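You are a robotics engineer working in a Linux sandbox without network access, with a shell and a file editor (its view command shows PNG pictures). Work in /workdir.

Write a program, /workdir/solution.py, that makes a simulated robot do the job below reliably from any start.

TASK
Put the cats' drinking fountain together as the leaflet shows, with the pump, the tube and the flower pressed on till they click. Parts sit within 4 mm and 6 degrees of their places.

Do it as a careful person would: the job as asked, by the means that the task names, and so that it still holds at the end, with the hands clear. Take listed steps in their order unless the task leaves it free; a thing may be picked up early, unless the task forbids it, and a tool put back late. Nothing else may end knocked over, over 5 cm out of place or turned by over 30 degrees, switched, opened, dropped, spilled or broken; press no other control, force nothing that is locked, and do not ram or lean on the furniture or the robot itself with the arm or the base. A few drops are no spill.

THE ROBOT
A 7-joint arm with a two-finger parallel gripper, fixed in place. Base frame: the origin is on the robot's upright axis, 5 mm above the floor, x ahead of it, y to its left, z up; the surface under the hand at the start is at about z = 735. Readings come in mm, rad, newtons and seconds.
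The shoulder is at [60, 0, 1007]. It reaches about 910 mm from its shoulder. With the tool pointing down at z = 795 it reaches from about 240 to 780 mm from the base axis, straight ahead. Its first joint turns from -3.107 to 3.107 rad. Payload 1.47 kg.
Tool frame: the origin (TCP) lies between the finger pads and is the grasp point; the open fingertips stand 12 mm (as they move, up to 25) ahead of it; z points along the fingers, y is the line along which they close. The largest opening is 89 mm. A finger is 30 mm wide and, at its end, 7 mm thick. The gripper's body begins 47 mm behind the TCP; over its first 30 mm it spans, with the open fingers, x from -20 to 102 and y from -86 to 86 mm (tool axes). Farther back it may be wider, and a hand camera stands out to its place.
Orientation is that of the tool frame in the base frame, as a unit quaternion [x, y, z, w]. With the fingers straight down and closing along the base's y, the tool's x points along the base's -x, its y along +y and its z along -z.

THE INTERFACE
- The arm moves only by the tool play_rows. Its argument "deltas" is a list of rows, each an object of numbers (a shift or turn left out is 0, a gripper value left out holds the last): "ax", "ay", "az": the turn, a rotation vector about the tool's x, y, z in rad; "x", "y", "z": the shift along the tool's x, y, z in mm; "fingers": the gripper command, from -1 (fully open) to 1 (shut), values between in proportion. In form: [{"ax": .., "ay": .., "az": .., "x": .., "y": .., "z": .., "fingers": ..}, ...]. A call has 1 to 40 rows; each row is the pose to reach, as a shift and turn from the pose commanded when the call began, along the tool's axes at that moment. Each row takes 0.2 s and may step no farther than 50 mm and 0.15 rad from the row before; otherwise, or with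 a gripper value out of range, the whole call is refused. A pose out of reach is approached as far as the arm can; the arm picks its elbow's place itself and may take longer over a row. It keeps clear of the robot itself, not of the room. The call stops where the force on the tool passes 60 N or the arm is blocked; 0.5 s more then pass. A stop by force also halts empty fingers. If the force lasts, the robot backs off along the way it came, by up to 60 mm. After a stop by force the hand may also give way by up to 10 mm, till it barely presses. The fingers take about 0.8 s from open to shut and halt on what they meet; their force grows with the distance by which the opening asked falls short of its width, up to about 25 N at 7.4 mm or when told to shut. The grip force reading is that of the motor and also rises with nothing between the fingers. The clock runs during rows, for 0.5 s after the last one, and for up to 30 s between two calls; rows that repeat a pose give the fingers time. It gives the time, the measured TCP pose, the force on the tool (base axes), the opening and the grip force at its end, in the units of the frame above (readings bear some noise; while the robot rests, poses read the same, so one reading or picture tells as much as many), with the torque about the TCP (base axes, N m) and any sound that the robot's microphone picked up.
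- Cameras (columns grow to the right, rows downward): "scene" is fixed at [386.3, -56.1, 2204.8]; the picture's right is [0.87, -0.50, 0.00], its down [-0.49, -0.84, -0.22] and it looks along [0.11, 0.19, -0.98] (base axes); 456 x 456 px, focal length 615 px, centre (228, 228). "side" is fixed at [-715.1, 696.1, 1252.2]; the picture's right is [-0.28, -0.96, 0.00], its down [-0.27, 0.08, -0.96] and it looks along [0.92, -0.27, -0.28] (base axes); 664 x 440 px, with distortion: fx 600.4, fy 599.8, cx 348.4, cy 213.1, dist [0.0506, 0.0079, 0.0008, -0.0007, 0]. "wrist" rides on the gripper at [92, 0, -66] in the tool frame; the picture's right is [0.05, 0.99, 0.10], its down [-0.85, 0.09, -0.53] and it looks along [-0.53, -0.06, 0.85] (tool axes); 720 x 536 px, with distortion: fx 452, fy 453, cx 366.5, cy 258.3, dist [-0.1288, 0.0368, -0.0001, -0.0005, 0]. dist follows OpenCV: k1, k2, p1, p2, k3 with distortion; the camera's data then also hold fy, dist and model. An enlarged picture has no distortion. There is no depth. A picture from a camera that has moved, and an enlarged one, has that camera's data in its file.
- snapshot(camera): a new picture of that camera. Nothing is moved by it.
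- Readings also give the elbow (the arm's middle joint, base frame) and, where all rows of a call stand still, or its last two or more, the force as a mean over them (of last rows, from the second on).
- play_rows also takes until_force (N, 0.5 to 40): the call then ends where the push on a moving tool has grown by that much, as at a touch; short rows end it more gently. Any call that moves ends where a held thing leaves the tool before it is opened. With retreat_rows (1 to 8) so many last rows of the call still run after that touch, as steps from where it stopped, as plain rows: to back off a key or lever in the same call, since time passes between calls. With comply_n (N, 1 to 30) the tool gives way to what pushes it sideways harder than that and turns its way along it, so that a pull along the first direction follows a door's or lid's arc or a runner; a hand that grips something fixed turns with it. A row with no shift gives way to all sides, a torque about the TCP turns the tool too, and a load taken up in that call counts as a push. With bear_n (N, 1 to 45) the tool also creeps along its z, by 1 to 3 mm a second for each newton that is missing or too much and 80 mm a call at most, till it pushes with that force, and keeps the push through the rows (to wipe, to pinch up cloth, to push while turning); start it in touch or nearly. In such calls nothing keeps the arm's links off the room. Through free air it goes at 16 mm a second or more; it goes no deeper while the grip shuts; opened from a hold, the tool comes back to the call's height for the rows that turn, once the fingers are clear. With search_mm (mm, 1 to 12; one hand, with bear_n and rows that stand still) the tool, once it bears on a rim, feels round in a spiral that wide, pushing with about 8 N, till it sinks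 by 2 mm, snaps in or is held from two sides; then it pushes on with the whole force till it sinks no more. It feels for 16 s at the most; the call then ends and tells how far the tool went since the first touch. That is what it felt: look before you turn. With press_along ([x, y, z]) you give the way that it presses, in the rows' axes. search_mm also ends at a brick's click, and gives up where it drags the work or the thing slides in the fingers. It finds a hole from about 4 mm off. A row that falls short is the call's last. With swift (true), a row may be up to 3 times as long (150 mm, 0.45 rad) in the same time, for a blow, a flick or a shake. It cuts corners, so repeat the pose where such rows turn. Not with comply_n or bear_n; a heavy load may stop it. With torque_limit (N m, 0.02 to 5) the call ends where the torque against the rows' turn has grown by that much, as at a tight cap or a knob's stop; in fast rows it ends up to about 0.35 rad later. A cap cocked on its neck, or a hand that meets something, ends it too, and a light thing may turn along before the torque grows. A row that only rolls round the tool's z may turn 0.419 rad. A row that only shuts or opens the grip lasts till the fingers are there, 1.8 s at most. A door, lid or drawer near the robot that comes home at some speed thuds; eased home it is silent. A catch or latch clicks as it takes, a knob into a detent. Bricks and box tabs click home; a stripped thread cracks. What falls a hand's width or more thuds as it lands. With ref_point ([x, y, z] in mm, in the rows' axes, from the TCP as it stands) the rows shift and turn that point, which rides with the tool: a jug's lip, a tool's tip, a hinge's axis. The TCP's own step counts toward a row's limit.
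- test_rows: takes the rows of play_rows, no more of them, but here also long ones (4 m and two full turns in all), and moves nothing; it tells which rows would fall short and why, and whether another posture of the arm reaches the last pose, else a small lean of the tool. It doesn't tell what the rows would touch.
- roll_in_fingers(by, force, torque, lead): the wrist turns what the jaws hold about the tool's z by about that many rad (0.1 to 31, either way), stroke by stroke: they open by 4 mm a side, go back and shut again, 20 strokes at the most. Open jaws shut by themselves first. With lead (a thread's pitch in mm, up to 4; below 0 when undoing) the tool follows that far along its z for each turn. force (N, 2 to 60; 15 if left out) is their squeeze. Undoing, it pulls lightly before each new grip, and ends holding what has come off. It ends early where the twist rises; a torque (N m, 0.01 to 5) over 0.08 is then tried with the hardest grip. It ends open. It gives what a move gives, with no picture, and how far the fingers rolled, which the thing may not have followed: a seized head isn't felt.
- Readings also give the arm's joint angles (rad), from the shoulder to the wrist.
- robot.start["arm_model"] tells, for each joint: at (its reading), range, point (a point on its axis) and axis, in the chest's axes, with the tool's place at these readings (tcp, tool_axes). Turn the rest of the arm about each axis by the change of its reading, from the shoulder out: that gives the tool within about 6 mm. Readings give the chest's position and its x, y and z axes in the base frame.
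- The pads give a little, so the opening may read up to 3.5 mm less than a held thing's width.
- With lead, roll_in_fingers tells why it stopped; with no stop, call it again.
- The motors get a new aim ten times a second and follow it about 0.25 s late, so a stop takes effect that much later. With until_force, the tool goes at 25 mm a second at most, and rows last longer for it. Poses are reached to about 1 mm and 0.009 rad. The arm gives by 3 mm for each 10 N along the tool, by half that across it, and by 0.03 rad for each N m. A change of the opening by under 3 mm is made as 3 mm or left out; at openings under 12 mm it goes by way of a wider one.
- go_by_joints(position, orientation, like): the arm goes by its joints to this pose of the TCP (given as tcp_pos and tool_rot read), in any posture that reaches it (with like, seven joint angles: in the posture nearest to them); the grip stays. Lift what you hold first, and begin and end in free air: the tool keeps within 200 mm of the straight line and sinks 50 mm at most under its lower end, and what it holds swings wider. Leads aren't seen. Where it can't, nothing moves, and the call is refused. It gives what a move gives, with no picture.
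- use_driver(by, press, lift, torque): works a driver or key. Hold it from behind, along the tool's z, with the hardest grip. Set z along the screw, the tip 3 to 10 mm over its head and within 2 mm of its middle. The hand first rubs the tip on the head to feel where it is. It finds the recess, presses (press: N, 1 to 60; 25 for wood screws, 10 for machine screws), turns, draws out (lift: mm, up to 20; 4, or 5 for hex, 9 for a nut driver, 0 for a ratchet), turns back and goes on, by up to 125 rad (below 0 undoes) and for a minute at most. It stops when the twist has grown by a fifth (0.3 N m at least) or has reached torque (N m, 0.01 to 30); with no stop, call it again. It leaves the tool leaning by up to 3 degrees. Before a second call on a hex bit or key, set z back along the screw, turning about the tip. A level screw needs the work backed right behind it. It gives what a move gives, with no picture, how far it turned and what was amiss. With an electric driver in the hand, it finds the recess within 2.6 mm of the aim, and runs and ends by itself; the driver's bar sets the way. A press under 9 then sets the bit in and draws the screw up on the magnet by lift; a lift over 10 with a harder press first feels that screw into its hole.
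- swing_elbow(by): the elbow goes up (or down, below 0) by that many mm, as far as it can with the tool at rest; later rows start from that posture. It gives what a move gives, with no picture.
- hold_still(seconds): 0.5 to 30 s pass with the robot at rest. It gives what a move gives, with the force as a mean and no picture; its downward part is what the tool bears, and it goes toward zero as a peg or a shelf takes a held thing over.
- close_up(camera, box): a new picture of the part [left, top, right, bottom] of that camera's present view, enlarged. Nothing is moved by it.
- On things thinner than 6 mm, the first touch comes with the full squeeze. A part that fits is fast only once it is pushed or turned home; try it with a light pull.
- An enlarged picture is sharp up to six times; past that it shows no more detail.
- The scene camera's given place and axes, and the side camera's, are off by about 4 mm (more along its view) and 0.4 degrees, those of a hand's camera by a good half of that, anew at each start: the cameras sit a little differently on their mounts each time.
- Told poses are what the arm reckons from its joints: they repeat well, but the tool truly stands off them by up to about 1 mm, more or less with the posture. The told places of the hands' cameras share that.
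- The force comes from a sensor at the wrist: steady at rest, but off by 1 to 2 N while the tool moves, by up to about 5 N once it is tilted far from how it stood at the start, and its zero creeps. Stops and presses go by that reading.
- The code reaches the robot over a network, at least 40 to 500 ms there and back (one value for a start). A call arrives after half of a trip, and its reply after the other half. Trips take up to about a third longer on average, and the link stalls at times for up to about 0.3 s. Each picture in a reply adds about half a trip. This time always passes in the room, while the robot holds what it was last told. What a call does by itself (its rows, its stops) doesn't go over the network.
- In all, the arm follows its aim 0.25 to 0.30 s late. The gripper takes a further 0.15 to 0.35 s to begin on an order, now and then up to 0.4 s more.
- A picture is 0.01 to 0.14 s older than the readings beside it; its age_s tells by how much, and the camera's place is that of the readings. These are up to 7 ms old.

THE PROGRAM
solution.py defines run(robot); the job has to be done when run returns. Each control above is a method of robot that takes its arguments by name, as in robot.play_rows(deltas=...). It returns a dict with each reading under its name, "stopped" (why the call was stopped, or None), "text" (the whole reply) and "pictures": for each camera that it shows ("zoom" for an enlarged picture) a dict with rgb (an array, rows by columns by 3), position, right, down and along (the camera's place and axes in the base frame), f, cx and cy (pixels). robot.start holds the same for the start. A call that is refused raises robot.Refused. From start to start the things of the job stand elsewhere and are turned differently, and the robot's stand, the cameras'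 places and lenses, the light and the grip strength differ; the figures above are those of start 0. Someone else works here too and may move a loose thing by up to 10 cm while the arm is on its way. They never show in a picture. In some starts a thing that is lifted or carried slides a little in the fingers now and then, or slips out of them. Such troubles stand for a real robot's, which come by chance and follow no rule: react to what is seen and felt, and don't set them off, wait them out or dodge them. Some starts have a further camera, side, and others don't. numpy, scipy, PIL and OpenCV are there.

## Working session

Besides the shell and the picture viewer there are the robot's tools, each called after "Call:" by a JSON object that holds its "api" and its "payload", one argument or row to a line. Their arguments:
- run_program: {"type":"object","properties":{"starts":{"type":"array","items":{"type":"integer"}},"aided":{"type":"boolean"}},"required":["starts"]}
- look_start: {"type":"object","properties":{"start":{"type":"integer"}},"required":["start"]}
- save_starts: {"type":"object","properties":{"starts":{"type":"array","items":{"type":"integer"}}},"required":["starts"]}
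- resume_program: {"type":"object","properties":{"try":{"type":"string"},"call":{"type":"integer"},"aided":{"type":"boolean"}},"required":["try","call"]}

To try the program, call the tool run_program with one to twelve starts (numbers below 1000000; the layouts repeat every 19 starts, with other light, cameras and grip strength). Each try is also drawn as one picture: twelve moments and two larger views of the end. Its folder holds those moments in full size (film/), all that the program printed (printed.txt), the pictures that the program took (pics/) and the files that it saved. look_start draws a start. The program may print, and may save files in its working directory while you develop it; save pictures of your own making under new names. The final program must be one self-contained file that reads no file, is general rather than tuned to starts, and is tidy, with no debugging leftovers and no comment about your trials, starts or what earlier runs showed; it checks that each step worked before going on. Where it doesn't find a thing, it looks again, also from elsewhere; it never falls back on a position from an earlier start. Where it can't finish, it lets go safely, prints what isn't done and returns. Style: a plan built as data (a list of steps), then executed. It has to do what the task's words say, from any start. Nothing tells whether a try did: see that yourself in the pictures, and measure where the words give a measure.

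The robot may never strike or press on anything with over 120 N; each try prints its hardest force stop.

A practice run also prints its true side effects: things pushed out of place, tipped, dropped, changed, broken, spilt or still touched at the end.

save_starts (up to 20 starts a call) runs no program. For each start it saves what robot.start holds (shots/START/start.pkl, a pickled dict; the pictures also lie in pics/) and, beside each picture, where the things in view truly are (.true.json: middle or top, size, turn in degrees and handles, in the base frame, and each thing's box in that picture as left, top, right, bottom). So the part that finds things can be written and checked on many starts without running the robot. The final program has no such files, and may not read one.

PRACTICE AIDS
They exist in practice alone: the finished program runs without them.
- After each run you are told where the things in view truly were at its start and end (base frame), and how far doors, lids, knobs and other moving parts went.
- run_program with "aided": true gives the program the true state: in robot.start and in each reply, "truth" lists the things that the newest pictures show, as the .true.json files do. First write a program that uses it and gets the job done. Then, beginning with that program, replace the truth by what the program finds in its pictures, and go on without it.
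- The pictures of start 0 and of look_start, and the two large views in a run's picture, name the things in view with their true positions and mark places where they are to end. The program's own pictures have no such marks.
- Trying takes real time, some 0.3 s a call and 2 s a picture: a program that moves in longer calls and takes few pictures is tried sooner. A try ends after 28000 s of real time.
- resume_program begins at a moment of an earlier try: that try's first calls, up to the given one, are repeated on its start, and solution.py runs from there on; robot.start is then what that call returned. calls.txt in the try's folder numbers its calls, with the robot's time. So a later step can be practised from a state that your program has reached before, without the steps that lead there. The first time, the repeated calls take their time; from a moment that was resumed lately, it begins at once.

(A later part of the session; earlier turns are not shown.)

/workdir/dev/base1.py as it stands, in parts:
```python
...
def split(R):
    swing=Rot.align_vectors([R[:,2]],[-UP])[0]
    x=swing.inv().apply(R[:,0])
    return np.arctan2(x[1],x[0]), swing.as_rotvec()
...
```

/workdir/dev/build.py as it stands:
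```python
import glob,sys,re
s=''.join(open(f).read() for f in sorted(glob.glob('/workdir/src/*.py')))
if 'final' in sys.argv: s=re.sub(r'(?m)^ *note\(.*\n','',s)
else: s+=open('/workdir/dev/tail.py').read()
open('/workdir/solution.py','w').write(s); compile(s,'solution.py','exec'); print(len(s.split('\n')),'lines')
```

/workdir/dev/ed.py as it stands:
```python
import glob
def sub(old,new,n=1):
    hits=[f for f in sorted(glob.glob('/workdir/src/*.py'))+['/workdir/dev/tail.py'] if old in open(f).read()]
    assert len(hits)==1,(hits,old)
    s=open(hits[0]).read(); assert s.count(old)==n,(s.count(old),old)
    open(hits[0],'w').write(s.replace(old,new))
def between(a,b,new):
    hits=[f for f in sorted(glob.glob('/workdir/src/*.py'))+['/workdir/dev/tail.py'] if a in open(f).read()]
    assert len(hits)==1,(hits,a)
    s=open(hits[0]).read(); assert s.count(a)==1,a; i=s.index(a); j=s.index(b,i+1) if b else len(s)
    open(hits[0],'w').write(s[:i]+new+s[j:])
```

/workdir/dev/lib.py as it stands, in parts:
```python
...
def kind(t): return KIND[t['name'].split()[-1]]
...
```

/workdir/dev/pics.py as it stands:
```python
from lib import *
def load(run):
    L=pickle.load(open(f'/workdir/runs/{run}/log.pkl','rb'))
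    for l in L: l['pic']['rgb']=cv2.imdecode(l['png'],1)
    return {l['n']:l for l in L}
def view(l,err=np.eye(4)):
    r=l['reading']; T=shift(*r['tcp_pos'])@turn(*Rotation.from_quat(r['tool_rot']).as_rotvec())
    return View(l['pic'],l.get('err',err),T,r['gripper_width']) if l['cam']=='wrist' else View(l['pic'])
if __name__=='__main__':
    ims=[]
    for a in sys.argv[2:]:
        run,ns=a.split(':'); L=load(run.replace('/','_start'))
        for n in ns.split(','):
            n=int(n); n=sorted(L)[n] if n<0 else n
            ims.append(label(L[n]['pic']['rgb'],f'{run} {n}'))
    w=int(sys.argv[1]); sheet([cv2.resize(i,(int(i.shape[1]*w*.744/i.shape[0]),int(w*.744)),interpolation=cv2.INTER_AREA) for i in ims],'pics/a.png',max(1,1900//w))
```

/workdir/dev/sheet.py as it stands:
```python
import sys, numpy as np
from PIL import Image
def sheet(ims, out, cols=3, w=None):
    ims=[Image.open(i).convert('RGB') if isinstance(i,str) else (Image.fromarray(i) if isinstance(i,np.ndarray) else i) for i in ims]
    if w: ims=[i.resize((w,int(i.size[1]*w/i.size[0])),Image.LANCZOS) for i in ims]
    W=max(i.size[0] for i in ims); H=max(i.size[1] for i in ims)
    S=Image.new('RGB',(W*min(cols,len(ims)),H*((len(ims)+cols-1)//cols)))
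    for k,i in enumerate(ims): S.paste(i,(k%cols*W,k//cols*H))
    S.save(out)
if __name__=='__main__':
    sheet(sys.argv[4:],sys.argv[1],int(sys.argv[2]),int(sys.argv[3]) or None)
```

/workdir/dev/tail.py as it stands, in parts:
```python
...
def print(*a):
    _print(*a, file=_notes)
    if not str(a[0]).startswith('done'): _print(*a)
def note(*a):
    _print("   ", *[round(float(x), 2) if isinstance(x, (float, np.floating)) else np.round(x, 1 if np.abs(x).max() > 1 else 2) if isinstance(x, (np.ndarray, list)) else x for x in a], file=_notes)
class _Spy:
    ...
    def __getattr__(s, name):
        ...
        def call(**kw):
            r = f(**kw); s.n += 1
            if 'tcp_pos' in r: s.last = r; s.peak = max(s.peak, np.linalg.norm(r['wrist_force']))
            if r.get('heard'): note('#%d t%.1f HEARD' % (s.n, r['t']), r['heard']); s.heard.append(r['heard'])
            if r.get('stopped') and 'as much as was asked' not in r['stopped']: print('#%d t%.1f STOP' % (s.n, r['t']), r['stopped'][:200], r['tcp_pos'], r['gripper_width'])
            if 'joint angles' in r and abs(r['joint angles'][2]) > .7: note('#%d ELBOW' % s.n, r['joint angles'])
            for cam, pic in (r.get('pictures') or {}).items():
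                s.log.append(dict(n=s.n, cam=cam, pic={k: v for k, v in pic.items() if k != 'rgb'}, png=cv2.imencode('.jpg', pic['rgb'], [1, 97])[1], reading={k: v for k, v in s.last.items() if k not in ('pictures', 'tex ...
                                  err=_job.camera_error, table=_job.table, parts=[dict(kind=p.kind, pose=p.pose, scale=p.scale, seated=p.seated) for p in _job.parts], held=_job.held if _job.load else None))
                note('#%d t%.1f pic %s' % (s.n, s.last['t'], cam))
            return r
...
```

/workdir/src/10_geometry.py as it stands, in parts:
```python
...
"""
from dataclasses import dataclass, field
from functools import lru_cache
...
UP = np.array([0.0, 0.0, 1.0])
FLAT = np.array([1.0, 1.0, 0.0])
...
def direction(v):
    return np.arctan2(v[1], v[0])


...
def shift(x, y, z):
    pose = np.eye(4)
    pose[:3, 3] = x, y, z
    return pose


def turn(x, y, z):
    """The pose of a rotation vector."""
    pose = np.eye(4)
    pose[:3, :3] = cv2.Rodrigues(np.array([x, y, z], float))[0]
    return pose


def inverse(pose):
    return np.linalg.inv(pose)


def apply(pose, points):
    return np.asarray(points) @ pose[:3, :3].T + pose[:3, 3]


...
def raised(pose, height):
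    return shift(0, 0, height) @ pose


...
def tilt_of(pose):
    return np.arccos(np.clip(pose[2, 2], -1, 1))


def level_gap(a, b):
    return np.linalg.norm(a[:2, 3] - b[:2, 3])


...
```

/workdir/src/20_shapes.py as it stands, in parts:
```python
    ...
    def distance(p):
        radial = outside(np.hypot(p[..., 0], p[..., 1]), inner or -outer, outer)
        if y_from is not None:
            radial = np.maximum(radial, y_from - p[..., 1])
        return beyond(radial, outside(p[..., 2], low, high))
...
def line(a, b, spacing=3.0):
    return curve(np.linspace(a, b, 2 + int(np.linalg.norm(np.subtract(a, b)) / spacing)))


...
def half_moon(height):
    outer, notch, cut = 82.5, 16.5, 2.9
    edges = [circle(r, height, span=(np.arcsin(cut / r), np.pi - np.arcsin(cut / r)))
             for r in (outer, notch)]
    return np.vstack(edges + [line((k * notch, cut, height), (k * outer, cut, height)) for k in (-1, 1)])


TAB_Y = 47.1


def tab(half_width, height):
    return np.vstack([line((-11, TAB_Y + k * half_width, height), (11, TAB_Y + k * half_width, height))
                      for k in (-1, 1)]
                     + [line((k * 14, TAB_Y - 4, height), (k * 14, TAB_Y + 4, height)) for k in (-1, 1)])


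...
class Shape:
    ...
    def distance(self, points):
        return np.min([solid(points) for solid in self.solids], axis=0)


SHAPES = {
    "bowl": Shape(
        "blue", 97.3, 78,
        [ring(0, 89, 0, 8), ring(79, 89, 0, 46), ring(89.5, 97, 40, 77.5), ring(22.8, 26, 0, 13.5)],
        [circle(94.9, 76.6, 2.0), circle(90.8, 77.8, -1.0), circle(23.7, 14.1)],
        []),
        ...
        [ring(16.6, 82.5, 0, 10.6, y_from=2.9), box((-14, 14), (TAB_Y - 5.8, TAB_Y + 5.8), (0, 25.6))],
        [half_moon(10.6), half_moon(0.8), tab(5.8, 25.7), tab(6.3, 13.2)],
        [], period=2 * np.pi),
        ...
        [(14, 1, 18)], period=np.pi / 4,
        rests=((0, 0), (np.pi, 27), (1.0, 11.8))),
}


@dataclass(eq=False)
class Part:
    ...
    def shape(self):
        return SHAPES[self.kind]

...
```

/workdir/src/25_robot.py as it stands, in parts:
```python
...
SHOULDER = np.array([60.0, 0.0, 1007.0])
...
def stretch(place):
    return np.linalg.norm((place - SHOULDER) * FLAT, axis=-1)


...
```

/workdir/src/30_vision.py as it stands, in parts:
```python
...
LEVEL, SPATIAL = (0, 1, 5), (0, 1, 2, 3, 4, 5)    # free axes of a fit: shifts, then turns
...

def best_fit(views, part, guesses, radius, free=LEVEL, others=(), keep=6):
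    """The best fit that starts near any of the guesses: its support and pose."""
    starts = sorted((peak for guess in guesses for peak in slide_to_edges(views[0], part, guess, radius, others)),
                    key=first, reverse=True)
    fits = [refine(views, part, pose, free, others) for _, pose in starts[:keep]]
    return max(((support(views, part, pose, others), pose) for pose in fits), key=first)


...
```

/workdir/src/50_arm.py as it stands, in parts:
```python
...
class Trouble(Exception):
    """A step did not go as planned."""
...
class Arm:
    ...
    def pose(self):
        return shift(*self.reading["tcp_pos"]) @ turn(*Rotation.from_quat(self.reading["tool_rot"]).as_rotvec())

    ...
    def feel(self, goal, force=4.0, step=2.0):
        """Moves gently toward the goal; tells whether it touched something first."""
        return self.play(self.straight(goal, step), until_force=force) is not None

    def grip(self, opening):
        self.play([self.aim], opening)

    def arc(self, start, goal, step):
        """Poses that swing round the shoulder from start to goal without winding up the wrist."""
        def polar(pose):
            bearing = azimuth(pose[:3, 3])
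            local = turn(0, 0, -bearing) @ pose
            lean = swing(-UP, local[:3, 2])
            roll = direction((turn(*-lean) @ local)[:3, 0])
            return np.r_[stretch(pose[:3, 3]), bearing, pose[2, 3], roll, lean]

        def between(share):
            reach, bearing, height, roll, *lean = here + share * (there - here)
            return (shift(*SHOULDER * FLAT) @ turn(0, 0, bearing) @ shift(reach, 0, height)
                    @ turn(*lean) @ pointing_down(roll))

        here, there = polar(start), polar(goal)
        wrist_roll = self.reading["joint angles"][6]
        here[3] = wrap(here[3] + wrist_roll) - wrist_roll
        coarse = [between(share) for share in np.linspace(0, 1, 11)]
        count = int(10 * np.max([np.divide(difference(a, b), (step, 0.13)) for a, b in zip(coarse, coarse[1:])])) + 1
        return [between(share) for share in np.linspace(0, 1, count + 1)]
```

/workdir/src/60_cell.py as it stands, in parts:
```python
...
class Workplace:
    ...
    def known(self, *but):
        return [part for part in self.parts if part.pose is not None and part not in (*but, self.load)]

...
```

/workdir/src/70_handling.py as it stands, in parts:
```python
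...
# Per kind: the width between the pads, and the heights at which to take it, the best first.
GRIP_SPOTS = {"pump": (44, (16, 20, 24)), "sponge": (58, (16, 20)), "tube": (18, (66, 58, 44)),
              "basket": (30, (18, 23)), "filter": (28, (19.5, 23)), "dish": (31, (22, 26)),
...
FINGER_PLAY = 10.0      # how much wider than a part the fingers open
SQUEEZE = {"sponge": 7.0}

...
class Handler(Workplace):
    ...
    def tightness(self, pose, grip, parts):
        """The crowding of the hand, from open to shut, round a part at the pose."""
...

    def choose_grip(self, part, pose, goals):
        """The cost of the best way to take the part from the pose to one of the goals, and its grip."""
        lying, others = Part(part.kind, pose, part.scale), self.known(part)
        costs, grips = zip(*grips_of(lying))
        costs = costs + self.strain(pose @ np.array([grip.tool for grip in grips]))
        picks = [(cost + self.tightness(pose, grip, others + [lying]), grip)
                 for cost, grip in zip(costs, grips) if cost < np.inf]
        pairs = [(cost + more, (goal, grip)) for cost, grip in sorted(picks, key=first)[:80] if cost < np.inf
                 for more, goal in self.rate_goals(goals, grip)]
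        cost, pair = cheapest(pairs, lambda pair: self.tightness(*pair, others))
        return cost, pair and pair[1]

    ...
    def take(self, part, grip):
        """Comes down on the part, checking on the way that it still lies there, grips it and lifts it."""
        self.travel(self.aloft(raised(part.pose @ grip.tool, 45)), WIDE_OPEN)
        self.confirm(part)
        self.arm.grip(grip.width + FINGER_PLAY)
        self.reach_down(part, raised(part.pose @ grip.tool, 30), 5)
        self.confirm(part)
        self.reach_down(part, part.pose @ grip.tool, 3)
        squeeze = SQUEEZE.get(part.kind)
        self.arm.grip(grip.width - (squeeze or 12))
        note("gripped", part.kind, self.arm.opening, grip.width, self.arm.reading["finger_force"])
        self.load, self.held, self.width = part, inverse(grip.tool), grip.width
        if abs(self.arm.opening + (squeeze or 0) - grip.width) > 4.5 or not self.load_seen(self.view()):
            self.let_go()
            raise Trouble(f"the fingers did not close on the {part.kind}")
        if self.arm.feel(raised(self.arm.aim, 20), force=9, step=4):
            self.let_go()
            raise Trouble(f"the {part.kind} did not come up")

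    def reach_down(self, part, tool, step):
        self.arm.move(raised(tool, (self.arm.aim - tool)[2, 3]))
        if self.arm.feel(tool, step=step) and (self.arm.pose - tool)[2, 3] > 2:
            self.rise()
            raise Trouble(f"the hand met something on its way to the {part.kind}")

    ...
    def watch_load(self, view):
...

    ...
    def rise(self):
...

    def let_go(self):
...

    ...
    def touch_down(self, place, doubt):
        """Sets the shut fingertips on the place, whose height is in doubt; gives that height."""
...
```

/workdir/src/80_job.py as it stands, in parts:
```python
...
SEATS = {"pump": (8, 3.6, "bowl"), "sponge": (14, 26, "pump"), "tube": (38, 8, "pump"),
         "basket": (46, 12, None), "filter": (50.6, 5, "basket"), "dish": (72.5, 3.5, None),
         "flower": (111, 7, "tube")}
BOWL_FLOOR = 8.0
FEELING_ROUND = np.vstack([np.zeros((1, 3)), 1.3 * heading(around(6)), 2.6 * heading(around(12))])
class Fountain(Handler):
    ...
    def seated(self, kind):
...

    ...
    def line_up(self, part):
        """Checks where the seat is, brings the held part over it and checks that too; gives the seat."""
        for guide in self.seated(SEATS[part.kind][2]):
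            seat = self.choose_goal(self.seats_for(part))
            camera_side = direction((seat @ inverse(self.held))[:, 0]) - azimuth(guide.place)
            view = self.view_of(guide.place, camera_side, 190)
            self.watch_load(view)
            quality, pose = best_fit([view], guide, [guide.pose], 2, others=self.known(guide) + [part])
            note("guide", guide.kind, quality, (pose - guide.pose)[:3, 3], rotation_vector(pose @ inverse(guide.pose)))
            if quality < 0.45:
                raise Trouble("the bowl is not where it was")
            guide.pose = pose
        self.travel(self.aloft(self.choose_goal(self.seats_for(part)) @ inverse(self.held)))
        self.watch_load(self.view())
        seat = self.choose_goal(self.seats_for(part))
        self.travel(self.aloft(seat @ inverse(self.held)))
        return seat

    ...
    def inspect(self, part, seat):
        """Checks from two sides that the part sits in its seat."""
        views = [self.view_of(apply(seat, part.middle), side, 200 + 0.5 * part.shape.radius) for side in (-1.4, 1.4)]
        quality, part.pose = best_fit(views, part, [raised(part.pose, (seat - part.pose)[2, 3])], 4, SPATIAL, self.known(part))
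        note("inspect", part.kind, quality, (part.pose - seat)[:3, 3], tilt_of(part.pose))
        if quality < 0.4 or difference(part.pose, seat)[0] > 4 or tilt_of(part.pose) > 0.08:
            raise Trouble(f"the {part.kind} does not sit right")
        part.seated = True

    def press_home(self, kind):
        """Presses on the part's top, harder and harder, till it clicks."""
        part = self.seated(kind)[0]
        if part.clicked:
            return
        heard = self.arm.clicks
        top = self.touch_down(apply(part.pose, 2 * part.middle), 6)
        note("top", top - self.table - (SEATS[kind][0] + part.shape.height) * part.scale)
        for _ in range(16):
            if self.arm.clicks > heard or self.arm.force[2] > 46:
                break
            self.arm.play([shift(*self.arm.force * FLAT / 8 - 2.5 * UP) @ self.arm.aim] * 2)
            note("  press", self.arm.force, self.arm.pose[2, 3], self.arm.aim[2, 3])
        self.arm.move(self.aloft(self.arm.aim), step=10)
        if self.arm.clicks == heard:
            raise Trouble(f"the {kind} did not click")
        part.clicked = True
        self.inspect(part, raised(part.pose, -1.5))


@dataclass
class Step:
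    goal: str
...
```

```bash
cd /workdir && grep -h "lowered sponge\|inspect sponge" runs/015*/notes.txt; cat > dev/t4.py <<'E'
from lib import *
import json
for s in range(60):
    T={}
    for f in glob.glob(f'shots/{s}/pics/*.true.json'):
        J=json.load(open(f)); J=J if isinstance(J,list) else J.get('things')
        for t in J: T[(t['name'],tuple(t['centre']))]=t
    for f in glob.glob(f'runs/*_start{s}/log.pkl'):
        try:
          for l in pickle.load(open(f,'rb')):
            for t in l['truth'] or []:
                if 'leaf' in t['name']: T[(t['name'],)]=t
        except Exception as e: pass
    T=list(T.values())
    l=[t for t in T if 'leaflet' in t['name']]
    if l:
        l=l[0]; R=turn(0,0,-np.radians(l['yaw']))
        if s==0: print(l)
        print(s,l['size'],l.get('tilt'),'str',round(stretch(np.array(l['centre']))),'sh',apply(R,SHOULDER-l['centre'])[:2].round(), *[(kind(t),*apply(R,np.subtract(t['centre'],l['centre']))[:2].round().astype(int).tolist()) for t in T if apply(R,np.subtract(t['centre'],l['centre']))[1]>-330 and t is not l])
E
python3 dev/t4.py | tr -d "'," | head -30
```

```text
    lowered sponge [0. 0. 0.] False [-0.3  1.1 -1.6] [ 0.2 -0.7  3.7] 1
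    inspect sponge 0.93 [-0.49  0.62  0.78] 0.01
    lowered sponge [0. 0. 0.] False [ 0.8  0.5 -1.6] [-1.  -0.5  4.7] 1
    inspect sponge 0.94 [0.61 0.62 0.19] 0.0
    lowered sponge [0. 0. 0.] True [ 0.2 -0.  21.4] [-0.2 -0.3  0.2] 1
    inspect sponge 0.95 [-0.21  0.63  0.48] 0.01
    lowered sponge [0. 0. 0.] True [ 0.2 -0.6 17. ] [-0.8  0.1 -0.3] 1
    inspect sponge 0.95 [0.1 1.  0.5] 0.01
{name: leaflet centre: [776.0 534.0 863.0] size: [405.0 186.0 256.0] yaw: -35.0 tilt: 0 foot_top_z: [735.0 991.0]}
0 [405.0 186.0 256.0] 0 str 893 sh [-280. -848.] (bowl 1 -267) (basket 284 -261) (dish -380 -230) (pump -204 -185) (flower -250 -312)
1 [452.0 207.0 286.0] 0 str 896 sh [-242. -863.] (bowl -69 -321) (basket 262 -321) (dish -422 -190)
2 [421.0 193.0 266.0] 0 str 896 sh [-317. -838.] (bowl -69 -243) (basket 242 -320) (dish -395 -111) (flower -250 -244)
3 [415.0 190.0 262.0] 0 str 898 sh [-274. -855.] (bowl -79 -315) (basket -440 -228) (dish 193 -261) (tube -247 -327) (flower -241 -155)
4 [441.0 202.0 279.0] 0 str 916 sh [-454. -796.] (bowl -78 -278) (basket 180 -283) (dish -437 -189) (tube -255 -192)
5 [389.0 178.0 246.0] 0 str 979 sh [-334. -921.] (bowl -106 -301) (basket -395 -193) (dish 165 -235) (tube -331 -326)
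6 [418.0 192.0 264.0] 0 str 839 sh [-177. -820.] (bowl -48 -300) (basket -434 -222) (dish 206 -226)
7 [417.0 191.0 264.0] 0 str 920 sh [-175. -903.] (bowl -10 -264) (basket -375 -223) (dish 298 -253) (tube -190 -299)
8 [412.0 189.0 260.0] 0 str 951 sh [-196. -931.] (bowl -13 -262) (sponge -259 -257) (basket -385 -280) (dish 336 -239) (pump -198 -173)
9 [442.0 202.0 279.0] 0 str 906 sh [-361. -832.] (bowl -100 -269) (basket -443 -158) (dish 180 -248) (tube -307 -161)
10 [439.0 201.0 277.0] 0 str 841 sh [ -22. -841.] (bowl 123 -308) (basket -339 -261) (dish 390 -117)
12 [404.0 185.0 255.0] 0 str 859 sh [-447. -733.] (bowl -66 -311) (basket -467 -164) (dish 185 -316) (tube -277 -313)
15 [414.0 190.0 261.0] 0 str 889 sh [  37. -888.] (bowl -118 -265) (basket 256 -310) (dish -379 -165) (tube -248 -241)
19 [405.0 186.0 256.0] 0 str 893 sh [-280. -848.] (bowl 1 -267) (basket 284 -261) (dish -380 -230) (pump -204 -185) (flower -250 -312)
20 [452.0 207.0 286.0] 0 str 896 sh [-242. -863.] (bowl -69 -321) (basket 262 -321) (dish -422 -190)
21 [421.0 193.0 266.0] 0 str 896 sh [-317. -838.] (bowl -69 -243) (basket 242 -320) (dish -395 -111) (flower -250 -244) (leaflet 0 0)
22 [415.0 190.0 262.0] 0 str 898 sh [-274. -855.] (bowl -79 -315) (basket -440 -228) (dish 193 -261) (tube -246 -328) (flower -241 -155)
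23 [441.0 202.0 279.0] 0 str 916 sh [-454. -796.] (bowl -78 -278) (basket 180 -283) (dish -437 -189) (tube -253 -192)
24 [389.0 178.0 246.0] 0 str 979 sh [-334. -921.] (bowl -106 -301) (basket -395 -193) (dish 165 -235) (tube -329 -326)
25 [418.0 192.0 264.0] 0 str 839 sh [-177. -820.] (bowl -48 -300) (basket -434 -222) (dish 206 -226)
26 [417.0 191.0 264.0] 0 str 920 sh [-175. -903.] (bowl -11 -264) (basket -375 -223) (dish 298 -253) (tube -191 -299)
27 [412.0 189.0 260.0] 0 str 951 sh [-196. -931.] (bowl -13 -262) (sponge -259 -257) (basket -385 -280) (dish 336 -239) (pump -198 -173)
28 [442.0 202.0 279.0] 0 str 906 sh [-361. -832.] (bowl -100 -269) (basket -443 -158) (dish 180 -248) (tube -307 -161)
34 [414.0 190.0 261.0] 0 str 889 sh [  37. -888.] (bowl -118 -265) (basket 256 -310) (dish -379 -165) (tube -247 -241)
35 [398.0 183.0 252.0] 0 str 913 sh [ 234. -883.] (bowl 64 -291) (basket 340 -234) (dish -333 -297) (pump -90 -319) (tube -101 -271)
48 [439.0 201.0 277.0] 0 str 841 sh [ -22. -841.] (bowl 124 -309) (basket -338 -260) (dish 390 -117)
```

View /workdir/start0/pics/000_side.png

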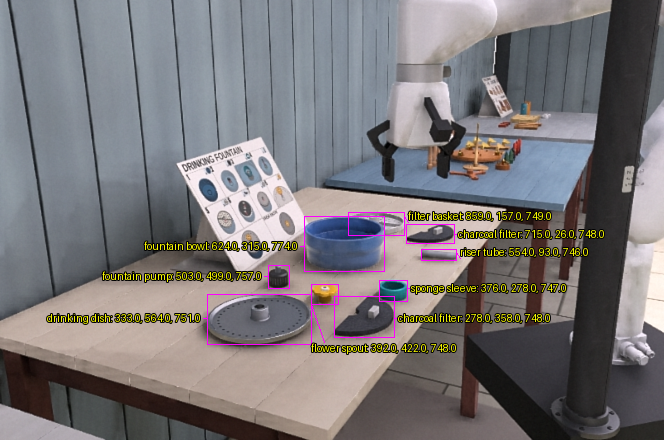

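```bash
cd /workdir && cat > dev/t5.py <<'E'
# basket guide fits and filter inspect fits against truth
from pics import *
import re,itertools
def parts_of(l): return [Part(p['kind'],p['pose'],p['scale'],p['seated']) for p in l['parts']]
def tabv(half_width,height,sp):
    return np.vstack([line((-11, TAB_Y + k * half_width, height), (11, TAB_Y + k * half_width, height),sp) for k in (-1, 1)]+ [line((k * 14, TAB_Y - 4, height), (k * 14, TAB_Y + 4, height),sp) for k in (-1, 1)])
E0=SHAPES['filter'].edges
VAR=[E0,[half_moon(10.6),half_moon(.8)[::2],tabv(5.8,25.7,.8)],[tabv(5.8,25.7,.8)]]
for d in sorted(glob.glob('runs/01[45]_*')):
    L=load(d[5:]); N=open(d+'/notes.txt').read().split('\n'); ns=[]
    for ln in N:
        m=re.match(r' *#(\d+) .* pic wrist',ln)
        if m: ns.append(int(m[1]))
        if 'guide basket' in ln:
            SHAPES['filter'].edges=E0
            l=L[ns[-1]]; P=parts_of(l); v=view(l); b=P[2]; t=[t for t in l['truth'] if kind(t)=='basket'][0]
            f=[p for p in P if p.kind=='filter' and not p.seated][0]; f.pose=v.tool@l['held']
            oth=[p for p in P if p is not b and p.pose is not None]; out=[]
            for g,k in (([b.pose],6),([b.pose@turn(0,0,a) for a in np.arange(-.12,.121,.02)],20)):
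                q,p=best_fit([v],b,g,2,others=oth,keep=k); out+=[round(q,2),(p[:2,3]-t['centre'][:2]).round(1),round((np.degrees(direction(p[:,0]))-t['yaw']+90)%180-90,1),'|']
            print(d[5:],'basket',*out)
        if 'inspect filter' in ln:
            l=L[ns[-1]]; P=parts_of(l); V=[view(L[n]) for n in ns[-2:]]; f=[p for p in P if p.kind=='filter' and not p.seated][0]
            t=min([t for t in l['truth'] if kind(t)=='filter'],key=lambda t:np.linalg.norm(t['centre']-f.place)); oth=[p for p in P if p is not f and p.pose is not None]
            g=f.pose.copy(); g[2,3]=l['table']+50.6*f.scale; out=[]
            for e in VAR:
                SHAPES['filter'].edges=e
                q,p=best_fit(V,f,[g,raised(g,5)],3,SPATIAL,oth); out+=[round(q,2),(apply(p,f.middle*[1,42.65/42,1])-t['centre']).round(1),round(np.degrees(tilt_of(p))),'|']
            print(d[5:],'   filter tilt',t['tilt'],*out)
E
python3 dev/t5.py
```

```text
014_start0 basket 0.66 [-0.5  0.3] -1.3 | 0.82 [-0.4 -0.6] -0.0 |
014_start0    filter tilt 0 0.75 [ 0.3 -1.7  2.2] 1 | 0.71 [-0.2 -0.3 -0.4] 1 | 1.0 [-0.4 -0.1 -0.5] 2 |
014_start0 basket 0.89 [-0.1 -0.1] 0.0 | 0.9 [-0.1 -0.1] 0.0 |
014_start0    filter tilt 0 0.72 [-0.8 -0.1  0.5] 1 | 0.77 [-0.6 -0.3 -0.1] 1 | 0.97 [-0.8 -0.  -0.5] 1 |
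015_start2 basket 0.88 [ 0.  -0.9] -0.5 | 0.88 [ 0.  -0.9] -0.5 |
015_start2    filter tilt 0 0.76 [-0.9  0.2  1.5] 2 | 0.88 [-0.5 -0.2 -0. ] 2 | 1.0 [-0.3  0.1 -0.4] 2 |
015_start2 basket 0.9 [0.7 0.4] -0.5 | 0.93 [0.6 0.4] -0.4 |
015_start2    filter tilt 0 0.7 [-1.1  0.4  5. ] 5 | 0.84 [ 0.5 -0.1 -0.1] 1 | 0.97 [ 0.2 -0.2 -0.6] 0 |
015_start3 basket 0.65 [-0.5 -1.2] -1.7 | 0.83 [2.  0.2] 0.5 |
015_start3    filter tilt 7 0.77 [-0.3 -0.6  1. ] 4 | 0.78 [-0.9  0.6 -0.6] 2 | 0.99 [-0.2 -0.4 -0.4] 6 |
015_start3 basket 0.77 [ 0.3 -0.1] -2.1 | 0.8 [ 0.3 -0.1] 0.3 |
015_start3    filter tilt 5 0.76 [0.3 0.2 0.9] 4 | 0.82 [ 0.3 -0.1  0. ] 5 | 1.0 [-0.1  0.1 -0.5] 6 |
015_start6 basket 0.8 [-0.1  0. ] -0.1 | 0.8 [-0.1  0. ] -0.1 |
015_start6    filter tilt 0 0.71 [ 0.2 -0.1  1.6] 2 | 0.94 [ 0.6 -0.3 -0.2] 0 | 1.0 [ 0.3  0.1 -0.6] 1 |
015_start6 basket 0.92 [-0.4  0.7] -0.1 | 0.92 [-0.4  0.7] -0.1 |
015_start6    filter tilt 0 0.71 [0.1 0.7 0.9] 1 | 0.85 [-0.3  0.7 -0.1] 1 | 1.0 [-0.3  0.8 -0.3] 2 |
015_start8 basket 0.85 [1.1 0.6] 0.1 | 0.86 [1.1 0.6] 0.1 |
015_start8    filter tilt 0 0.66 [1.5 1.4 3.4] 1 | 0.72 [1.6 1.  1.4] 1 | 0.99 [1.1 1.1 0.8] 2 |
015_start8 basket 0.83 [0.7 0.7] -0.3 | 0.83 [0.8 0.7] -0.3 |
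015_start8    filter tilt 0 0.81 [1.3 2.2 7.4] 1 | 0.78 [1.4 2.3 7. ] 1 | 1.0 [1.  0.9 0.6] 1 |
```

```bash
cd /workdir/dev && python3 - <<'E'
from ed import *
sub("from dataclasses import dataclass, field","from dataclasses import dataclass, field, replace")
between("def tab(half_width","@dataclass\nclass Shape",'''TAB_TOP = np.vstack([line((-11, TAB_Y + k * 5.8, 25.7), (11, TAB_Y + k * 5.8, 25.7), 1) for k in (-1, 1)]
                    + [line((k * 14, TAB_Y - 4, 25.7), (k * 14, TAB_Y + 4, 25.7), 1) for k in (-1, 1)])


''')
sub("TAB_Y = 47.1\n\n\n","TAB_Y = 47.1\n")
sub("[half_moon(10.6), half_moon(0.8), tab(5.8, 25.7), tab(6.3, 13.2)]","[half_moon(10.6), half_moon(0.8)[::2], TAB_TOP]")
sub('''(np.pi, 27), (1.0, 11.8))),
}
''','''(np.pi, 27), (1.0, 11.8))),
}
SHAPES["filter's tab"] = replace(SHAPES["filter"], edges=[TAB_TOP])
''')
sub('''    def arc(self, start''','''    def squeeze(self, opening):
        """Shuts the fingers to the opening and waits till they rest, as a soft part gives way in fits."""
        for _ in range(10):
            before = self.opening
            with suppress(Slipped):
                self.grip(opening)
                if abs(self.opening - before) < 0.2:
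                    return

    def arc(self, start''')
sub("from dataclasses import","from contextlib import suppress\nfrom dataclasses import")
sub('''            return (shift(*SHOULDER * FLAT) @ turn(0, 0, bearing)''','''            reach -= 0.8 * share * (1 - share) * abs(there[0] - here[0])
            return (shift(*SHOULDER * FLAT) @ turn(0, 0, bearing)''')
sub('"sponge": (58, (16, 20))','"sponge": (58, (12, 16, 20))')
sub('SQUEEZE = {"sponge": 7.0}','SQUEEZE = {"sponge": 11.0}')
sub('''        picks = [(cost + self.tightness(pose, grip, others + [lying]), grip)
''','''        picks = [(cost + self.tightness(pose, grip, others + [lying]) + self.blindness(pose @ grip.tool, others), grip)
''')
sub('''    def choose_grip(self''','''    def blindness(self, tool, parts):
        """The cost of a part that stands between the hand camera and the fingertips."""
        sight = apply(tool, np.linspace(self.camera[:3, 3], 30 * UP, 24))
        return 1.5 * any(part.distance(sight).min() < 5 for part in parts)

    def choose_grip(self''')
between("        squeeze = SQUEEZE.get(part.kind)","    def reach_down",'''        squeeze = SQUEEZE.get(part.kind, 0)
        self.arm.squeeze(grip.width - (squeeze or 12))
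        note("gripped", part.kind, self.arm.opening, grip.width, self.arm.reading["finger_force"], self.arm.reading["t"], self.arm.pose[:3, 3])
        self.load, self.held, self.width = part, inverse(grip.tool), grip.width
        if not -4.5 - squeeze < self.arm.opening - grip.width < 4.5:
            self.let_go()
            raise Trouble(f"the fingers did not close on the {part.kind}")
        if self.arm.feel(raised(self.arm.aim, 20), force=9, step=4):
            self.let_go()
            raise Trouble(f"the {part.kind} did not come up")
        self.rise()
        self.watch_load(self.view())

''')
sub("quality, pose = best_fit([view], guide, [guide.pose], 2, others=self.known(guide) + [part])",
    "quality, pose = best_fit([view], guide, twists(guide, guide.pose), 2, others=self.known(guide) + [part])")
sub('''def best_fit(views, part, guesses, radius, free=LEVEL, others=(), keep=6):''','''def twists(part, pose):
    """The pose, and slight turns of it about the part's axis if the part is not round."""
    return [pose @ turn(0, 0, 0.02 * k) for k in (range(-6, 7) if part.shape.period else [0])]


def best_fit(views, part, guesses, radius, free=LEVEL, others=(), keep=10):''')
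between("        quality, part.pose = best_fit(views, part, [raised(part.pose","    def press_home",'''        landmark = replace(part, kind="filter's tab") if part.kind == "filter" else part
        guesses = twists(part, seat) + [raised(seat, 4)]
        quality, part.pose = best_fit(views, landmark, guesses, 4, SPATIAL, self.known(part))
        note("inspect", part.kind, quality, part.place - apply(seat, part.middle), tilt_of(part.pose))
        proud = (part.place - apply(seat, part.middle))[2] - 2 * (part.kind in CLICKING and not part.clicked)
        if quality < 0.4 or level_gap(part.pose, seat) > 6 or proud > 2.5 or tilt_of(part.pose) > 0.08:
            raise Trouble(f"the {part.kind} does not sit right")
        part.seated = True
        part.pose = shift(*(part.place - apply(seat, part.middle)) * FLAT) @ seat
        for post in self.seated("tube"):
            quality, pose = best_fit(views, post, [post.pose], 2, others=self.known(post))
            note("post", quality, (pose - post.pose)[:3, 3])
            if quality > 0.6:
                post.pose = pose

''')
sub("self.inspect(part, raised(part.pose, -1.5))","self.inspect(part, part.pose)")
sub("BOWL_FLOOR = 8.0",'CLICKING = ("pump", "tube", "flower")\nBOWL_FLOOR = 8.0')
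sub("top = self.touch_down(apply(part.pose, 2 * part.middle), 6)","top = self.touch_down(apply(part.pose, 2 * part.middle), 8)")
sub('"filter": (50.6, 5, "basket")','"filter": (50.6, 2.5, "basket")')
sub("abs(r['joint angles'][2]) > .7","abs(r['joint angles'][2]) > 1.0")
E
cd .. && python3 dev/build.py
```

```text
1434 lines
```

Call:
{"api": "run_program", "payload": {
  "starts": [1,3,4,5,7,8,9,10,11,15],
  "aided": true
}}

```text
start 1: the program ran to its end; ended at 652 s after 344 calls; force stops 0; side effects: none; picture: runs/018_start1/film.png
truly, at the start (base frame, mm): fountain bowl middle [546.0, 295.0, 788.0], turned -58.0 degrees; sponge sleeve middle [461.0, 134.0, 759.0], turned 166.0 degrees; filter basket middle [796.0, 78.0, 761.0], turned -45.0 degrees; charcoal filter middle [285.0, 343.0, 760.0], turned 136.0 degrees; charcoal filter middle [659.0, -50.0, 760.0], turned -43.0 degrees; drinking dish middle [366.0, 626.0, 763.0], turned 28.0 degrees; fountain pump middle [564.0, 111.0, 770.0], turned -76.0 degrees; riser tube middle [361.0, 252.0, 758.0], turned 40.0 degrees; flower spout middle [291.0, 496.0, 761.0], turned 46.0 degrees
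truly, at the end (base frame, mm): fountain bowl middle [548.0, 296.0, 788.0], turned -58.0 degrees; sponge sleeve middle [549.0, 296.0, 774.0], turned -124.0 degrees; filter basket middle [548.0, 297.0, 810.0], turned 31.0 degrees; charcoal filter middle [572.0, 259.0, 813.0], turned -149.0 degrees; charcoal filter middle [525.0, 336.0, 813.0], turned 31.0 degrees; drinking dish middle [548.0, 297.0, 840.0], turned 15.0 degrees; fountain pump middle [548.0, 296.0, 778.0], turned -75.0 degrees; riser tube middle [548.0, 296.0, 832.0], turned 111.0 degrees; flower spout middle [548.0, 296.0, 879.0], turned 48.0 degrees; leaflet middle [809.0, 492.0, 889.0], turned -41.0 degrees
rearranging tube
END seated 9 heard snap snap snap peak 30 N cpu 57

start 3: the program ran to its end; ended at 424 s after 155 calls; force stops 0; side effects: none; picture: runs/018_start3/film.png
truly, at the start (base frame, mm): fountain bowl middle [602.0, 188.0, 768.0], turned -37.0 degrees; sponge sleeve middle [530.0, 50.0, 743.0], turned 16.0 degrees; filter basket middle [443.0, 523.0, 745.0], turned -19.0 degrees; charcoal filter middle [283.0, 394.0, 744.0], turned -51.0 degrees; charcoal filter middle [704.0, -127.0, 744.0], turned -52.0 degrees; drinking dish middle [816.0, 11.0, 747.0], turned 28.0 degrees; fountain pump middle [628.0, -20.0, 753.0], turned 179.0 degrees; riser tube middle [487.0, 311.0, 742.0], turned -62.0 degrees; flower spout middle [625.0, 415.0, 745.0], turned 168.0 degrees
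truly, at the end (base frame, mm): fountain bowl middle [637.0, 217.0, 768.0], turned -32.0 degrees; sponge sleeve middle [636.0, 217.0, 756.0], turned 77.0 degrees; filter basket middle [443.0, 523.0, 745.0], turned -19.0 degrees; charcoal filter middle [283.0, 394.0, 744.0], turned -51.0 degrees; charcoal filter middle [704.0, -127.0, 744.0], turned -52.0 degrees; drinking dish middle [816.0, 11.0, 747.0], turned 28.0 degrees; fountain pump middle [637.0, 217.0, 760.0], turned -173.0 degrees; riser tube middle [487.0, 311.0, 742.0], turned -62.0 degrees; flower spout middle [625.0, 415.0, 745.0], turned 168.0 degrees; leaflet middle [897.0, 325.0, 863.0], turned -51.0 degrees
trouble: the sponge does not sit right
trouble: the sponge was not found
trouble: the sponge was not found
trouble: the sponge was not found
END seated 2 heard snap peak 10 N cpu 70

start 4: the program ran to its end; ended at 596 s after 314 calls; force stops 0; side effects: none; picture: runs/018_start4/film.png
truly, at the start (base frame, mm): fountain bowl middle [418.0, 530.0, 774.0], turned -32.0 degrees; sponge sleeve middle [209.0, 459.0, 746.0], turned -99.0 degrees; filter basket middle [676.0, 534.0, 748.0], turned -74.0 degrees; charcoal filter middle [56.0, 405.0, 747.0], turned 174.0 degrees; charcoal filter middle [649.0, 342.0, 747.0], turned -6.0 degrees; drinking dish middle [56.0, 607.0, 750.0], turned 86.0 degrees; fountain pump middle [373.0, 350.0, 756.0], turned -103.0 degrees; riser tube middle [238.0, 610.0, 745.0], turned 165.0 degrees; flower spout middle [528.0, 352.0, 748.0], turned 136.0 degrees
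truly, at the end (base frame, mm): fountain bowl middle [420.0, 533.0, 774.0], turned -33.0 degrees; sponge sleeve middle [420.0, 533.0, 760.0], turned -97.0 degrees; filter basket middle [420.0, 533.0, 795.0], turned -126.0 degrees; charcoal filter middle [457.0, 508.0, 799.0], turned -126.0 degrees; charcoal filter middle [385.0, 559.0, 799.0], turned 55.0 degrees; drinking dish middle [419.0, 532.0, 824.0], turned 81.0 degrees; fountain pump middle [420.0, 533.0, 765.0], turned -105.0 degrees; flower spout middle [420.0, 533.0, 862.0], turned 144.0 degrees; leaflet middle [486.0, 811.0, 873.0], turned 2.0 degrees
trouble: the pump no longer lies where it did
END seated 9 heard snap snap snap peak 27 N cpu 53

start 5: the program ran to its end; ended at 857 s after 417 calls; force stops 0; side effects: none; picture: runs/018_start5/film.png
truly, at the start (base frame, mm): fountain bowl middle [621.0, 348.0, 770.0], turned -45.0 degrees; sponge sleeve middle [466.0, 292.0, 744.0], turned 177.0 degrees; filter basket middle [460.0, 611.0, 746.0], turned 57.0 degrees; charcoal filter middle [251.0, 539.0, 745.0], turned 103.0 degrees; charcoal filter middle [677.0, 100.0, 745.0], turned -24.0 degrees; drinking dish middle [875.0, 233.0, 748.0], turned 39.0 degrees; fountain pump middle [392.0, 390.0, 753.0], turned 170.0 degrees; riser tube middle [429.0, 467.0, 742.0], turned -54.0 degrees; flower spout middle [548.0, 146.0, 745.0], turned -27.0 degrees
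truly, at the end (base frame, mm): fountain bowl middle [623.0, 346.0, 770.0], turned -44.0 degrees; sponge sleeve middle [624.0, 347.0, 757.0], turned 179.0 degrees; filter basket middle [622.0, 347.0, 790.0], turned 28.0 degrees; charcoal filter middle [603.0, 383.0, 793.0], turned 28.0 degrees; charcoal filter middle [643.0, 310.0, 793.0], turned -151.0 degrees; drinking dish middle [623.0, 346.0, 818.0], turned 25.0 degrees; fountain pump middle [623.0, 346.0, 761.0], turned 167.0 degrees; riser tube middle [623.0, 346.0, 811.0], turned 2.0 degrees; flower spout middle [623.0, 346.0, 854.0], turned -29.0 degrees; leaflet middle [890.0, 520.0, 855.0], turned -38.0 degrees
#130 t262.6 STOP stopped in row 5: the held thing left the tool; the commanded pose is now the measured one [509.9, 399.5, 857.7] 4.4
trouble: the part slipped out of the fingers
rearranging tube
rearranging dish
trouble: the dish does not sit in the fingers as it did
#318 t663.0 STOP stopped in row 1: the held thing left the tool; the commanded pose is now the measured one [806.1, 192.1, 864.6] 18.1
trouble: the part slipped out of the fingers
#337 t703.5 STOP stopped in row 6: the held thing left the tool; the commanded pose is now the measured one [800.6, 194.4, 794.3] 17.7
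trouble: the part slipped out of the fingers
END seated 9 heard snap snap snap peak 42 N cpu 73

start 7: the program ran to its end; ended at 495 s after 212 calls; force stops 0; side effects: none; picture: runs/018_start7/film.png
truly, at the start (base frame, mm): fountain bowl middle [640.0, 315.0, 790.0], turned -41.0 degrees; sponge sleeve middle [543.0, 177.0, 761.0], turned 61.0 degrees; filter basket middle [421.0, 610.0, 763.0], turned -177.0 degrees; charcoal filter middle [317.0, 404.0, 762.0], turned 147.0 degrees; charcoal filter middle [751.0, -25.0, 762.0], turned -31.0 degrees; drinking dish middle [858.0, 98.0, 765.0], turned 52.0 degrees; fountain pump middle [445.0, 251.0, 771.0], turned 144.0 degrees; riser tube middle [492.0, 423.0, 759.0], turned -65.0 degrees; flower spout middle [598.0, 105.0, 762.0], turned 0.0 degrees
truly, at the end (base frame, mm): fountain bowl middle [640.0, 315.0, 790.0], turned -41.0 degrees; sponge sleeve middle [635.0, 313.0, 789.0], turned 128.0 degrees; filter basket middle [421.0, 610.0, 763.0], turned -177.0 degrees; charcoal filter middle [317.0, 404.0, 762.0], turned 147.0 degrees; charcoal filter middle [751.0, -25.0, 762.0], turned -31.0 degrees; drinking dish middle [858.0, 98.0, 765.0], turned 52.0 degrees; fountain pump middle [640.0, 315.0, 780.0], turned 143.0 degrees; riser tube middle [492.0, 423.0, 759.0], turned -65.0 degrees; flower spout middle [598.0, 105.0, 762.0], turned 0.0 degrees; leaflet middle [840.0, 488.0, 880.0], turned -47.0 degrees
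trouble: the sponge does not sit right
trouble: the sponge was not found
trouble: the sponge was not found
trouble: the sponge was not found
END seated 2 heard snap peak 28 N cpu 91

start 8: the program ran to its end; ended at 710 s after 352 calls; force stops 0; side effects: none; picture: runs/018_start8/film.png
truly, at the start (base frame, mm): fountain bowl middle [685.0, 301.0, 784.0], turned -32.0 degrees; sponge sleeve middle [527.0, 490.0, 758.0], turned -23.0 degrees; filter basket middle [427.0, 570.0, 760.0], turned 32.0 degrees; charcoal filter middle [405.0, 327.0, 759.0], turned -55.0 degrees; charcoal filter middle [759.0, -50.0, 759.0], turned -57.0 degrees; drinking dish middle [931.0, 52.0, 762.0], turned -50.0 degrees; fountain pump middle [631.0, 499.0, 768.0], turned 26.0 degrees; riser tube middle [663.0, 90.0, 757.0], turned -15.0 degrees; flower spout middle [538.0, 187.0, 760.0], turned 78.0 degrees
truly, at the end (base frame, mm): fountain bowl middle [683.0, 301.0, 784.0], turned -30.0 degrees; sponge sleeve middle [682.0, 301.0, 771.0], turned -9.0 degrees; filter basket middle [683.0, 301.0, 803.0], turned 21.0 degrees; charcoal filter middle [698.0, 264.0, 806.0], turned -159.0 degrees; charcoal filter middle [669.0, 338.0, 806.0], turned 21.0 degrees; drinking dish middle [682.0, 302.0, 829.0], turned -54.0 degrees; fountain pump middle [683.0, 301.0, 775.0], turned 24.0 degrees; riser tube middle [683.0, 301.0, 823.0], turned 123.0 degrees; flower spout middle [683.0, 301.0, 864.0], turned 130.0 degrees; leaflet middle [891.0, 463.0, 877.0], turned -49.0 degrees
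rearranging tube
rearranging dish
END seated 9 heard snap snap snap peak 33 N cpu 61

start 9: the program ran to its end; ended at 666 s after 358 calls; force stops 0; side effects: none; picture: runs/018_start9/film.png
truly, at the start (base frame, mm): fountain bowl middle [642.0, 214.0, 782.0], turned 52.0 degrees; sponge sleeve middle [570.0, -16.0, 755.0], turned 109.0 degrees; filter basket middle [478.0, 534.0, 757.0], turned -134.0 degrees; charcoal filter middle [372.0, 277.0, 756.0], turned -9.0 degrees; charcoal filter middle [758.0, -164.0, 756.0], turned 177.0 degrees; drinking dish middle [855.0, 30.0, 759.0], turned 73.0 degrees; fountain pump middle [513.0, 48.0, 765.0], turned 116.0 degrees; riser tube middle [572.0, 436.0, 754.0], turned 88.0 degrees; flower spout middle [399.0, 137.0, 757.0], turned 94.0 degrees
truly, at the end (base frame, mm): fountain bowl middle [642.0, 213.0, 782.0], turned 51.0 degrees; sponge sleeve middle [642.0, 213.0, 769.0], turned 114.0 degrees; filter basket middle [642.0, 213.0, 802.0], turned -160.0 degrees; charcoal filter middle [628.0, 253.0, 805.0], turned 19.0 degrees; charcoal filter middle [657.0, 175.0, 805.0], turned -160.0 degrees; drinking dish middle [642.0, 214.0, 829.0], turned 64.0 degrees; fountain pump middle [642.0, 213.0, 773.0], turned 120.0 degrees; riser tube middle [642.0, 213.0, 822.0], turned 124.0 degrees; flower spout middle [642.0, 213.0, 865.0], turned 95.0 degrees; leaflet middle [903.0, 333.0, 883.0], turned -45.0 degrees
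rearranging tube
rearranging filter
END seated 9 heard snap snap snap peak 36 N cpu 62

start 10: the program ran to its end; ended at 566 s after 274 calls; force stops 0; side effects: none; picture: runs/018_start10/film.png
truly, at the start (base frame, mm): fountain bowl middle [544.0, 265.0, 774.0], turned -35.0 degrees; sponge sleeve middle [517.0, 70.0, 745.0], turned 15.0 degrees; filter basket middle [257.0, 631.0, 747.0], turned -29.0 degrees; charcoal filter middle [176.0, 395.0, 746.0], turned -9.0 degrees; charcoal filter middle [760.0, -26.0, 746.0], turned -55.0 degrees; drinking dish middle [867.0, 206.0, 749.0], turned 160.0 degrees; fountain pump middle [440.0, 162.0, 755.0], turned -160.0 degrees; riser tube middle [347.0, 363.0, 743.0], turned 36.0 degrees; flower spout middle [288.0, 212.0, 746.0], turned -19.0 degrees
truly, at the end (base frame, mm): fountain bowl middle [544.0, 265.0, 774.0], turned -35.0 degrees; sponge sleeve middle [544.0, 264.0, 760.0], turned 39.0 degrees; filter basket middle [544.0, 265.0, 796.0], turned -155.0 degrees; charcoal filter middle [525.0, 306.0, 800.0], turned 25.0 degrees; charcoal filter middle [563.0, 224.0, 800.0], turned -155.0 degrees; drinking dish middle [544.0, 264.0, 827.0], turned 129.0 degrees; fountain pump middle [544.0, 265.0, 764.0], turned -56.0 degrees; riser tube middle [544.0, 265.0, 819.0], turned -41.0 degrees; flower spout middle [544.0, 265.0, 866.0], turned 74.0 degrees; leaflet middle [680.0, 568.0, 870.0], turned -46.0 degrees
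END seated 9 heard snap snap snap peak 17 N cpu 42

start 11: the program ran to its end; ended at 447 s after 255 calls; force stops 0; side effects: wf riser is still touched; picture: runs/018_start11/film.png
truly, at the start (base frame, mm): fountain bowl middle [279.0, 584.0, 772.0], turned -4.0 degrees; sponge sleeve middle [116.0, 457.0, 744.0], turned -173.0 degrees; filter basket middle [553.0, 644.0, 746.0], turned 6.0 degrees; charcoal filter middle [-23.0, 451.0, 745.0], turned 171.0 degrees; charcoal filter middle [564.0, 413.0, 745.0], turned -1.0 degrees; drinking dish middle [-143.0, 652.0, 748.0], turned 90.0 degrees; fountain pump middle [107.0, 621.0, 754.0], turned 39.0 degrees; riser tube middle [146.0, 701.0, 743.0], turned -108.0 degrees; flower spout middle [415.0, 395.0, 745.0], turned -176.0 degrees
truly, at the end (base frame, mm): fountain bowl middle [279.0, 585.0, 772.0], turned -4.0 degrees; sponge sleeve middle [278.0, 585.0, 759.0], turned 177.0 degrees; filter basket middle [553.0, 644.0, 746.0], turned 6.0 degrees; charcoal filter middle [-23.0, 451.0, 745.0], turned 171.0 degrees; charcoal filter middle [564.0, 413.0, 745.0], turned -1.0 degrees; drinking dish middle [-143.0, 652.0, 748.0], turned 90.0 degrees; fountain pump middle [279.0, 585.0, 763.0], turned 62.0 degrees; riser tube middle [146.0, 702.0, 840.0], turned -108.0 degrees; flower spout middle [415.0, 395.0, 745.0], turned -176.0 degrees; leaflet middle [361.0, 886.0, 854.0], turned -4.0 degrees
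trouble: the pump did not sink into its seat
rearranging tube
trouble: the tube cannot be placed as it is held
trouble: the tube cannot be placed as it is held
trouble: the tube cannot be placed as it is held
trouble: the tube cannot be placed as it is held
END seated 3 heard snap peak 29 N cpu 34

start 15: the program ran to its end; ended at 274 s after 142 calls; force stops 0; side effects: none; picture: runs/018_start15/film.png
truly, at the start (base frame, mm): fountain bowl middle [362.0, 567.0, 788.0], turned -41.0 degrees; sponge sleeve middle [144.0, 503.0, 761.0], turned -54.0 degrees; filter basket middle [610.0, 283.0, 763.0], turned -69.0 degrees; charcoal filter middle [4.0, 735.0, 762.0], turned -121.0 degrees; charcoal filter middle [496.0, 148.0, 762.0], turned 160.0 degrees; drinking dish middle [235.0, 816.0, 765.0], turned -37.0 degrees; fountain pump middle [320.0, 362.0, 771.0], turned 30.0 degrees; riser tube middle [282.0, 672.0, 759.0], turned -150.0 degrees; flower spout middle [114.0, 604.0, 762.0], turned -67.0 degrees
truly, at the end (base frame, mm): fountain bowl middle [362.0, 567.0, 788.0], turned -41.0 degrees; sponge sleeve middle [362.0, 567.0, 775.0], turned -41.0 degrees; filter basket middle [610.0, 283.0, 763.0], turned -69.0 degrees; charcoal filter middle [4.0, 735.0, 762.0], turned -121.0 degrees; charcoal filter middle [496.0, 148.0, 762.0], turned 160.0 degrees; drinking dish middle [235.0, 816.0, 765.0], turned -37.0 degrees; fountain pump middle [362.0, 567.0, 779.0], turned 36.0 degrees; riser tube middle [282.0, 672.0, 759.0], turned -150.0 degrees; flower spout middle [114.0, 604.0, 762.0], turned -67.0 degrees; leaflet middle [627.0, 685.0, 879.0], turned -42.0 degrees
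#45 t92.3 STOP stopped in row 6: the held thing left the tool; the commanded pose is now the measured one [316.7, 406.0, 860.5] 32.8
trouble: the part slipped out of the fingers
rearranging tube
trouble: the tube cannot be taken as it lies
rearranging tube
trouble: the tube cannot be taken as it lies
rearranging tube
trouble: the tube cannot be taken as it lies
rearranging tube
trouble: the tube cannot be taken as it lies
END seated 3 heard snap peak 42 N cpu 66
```

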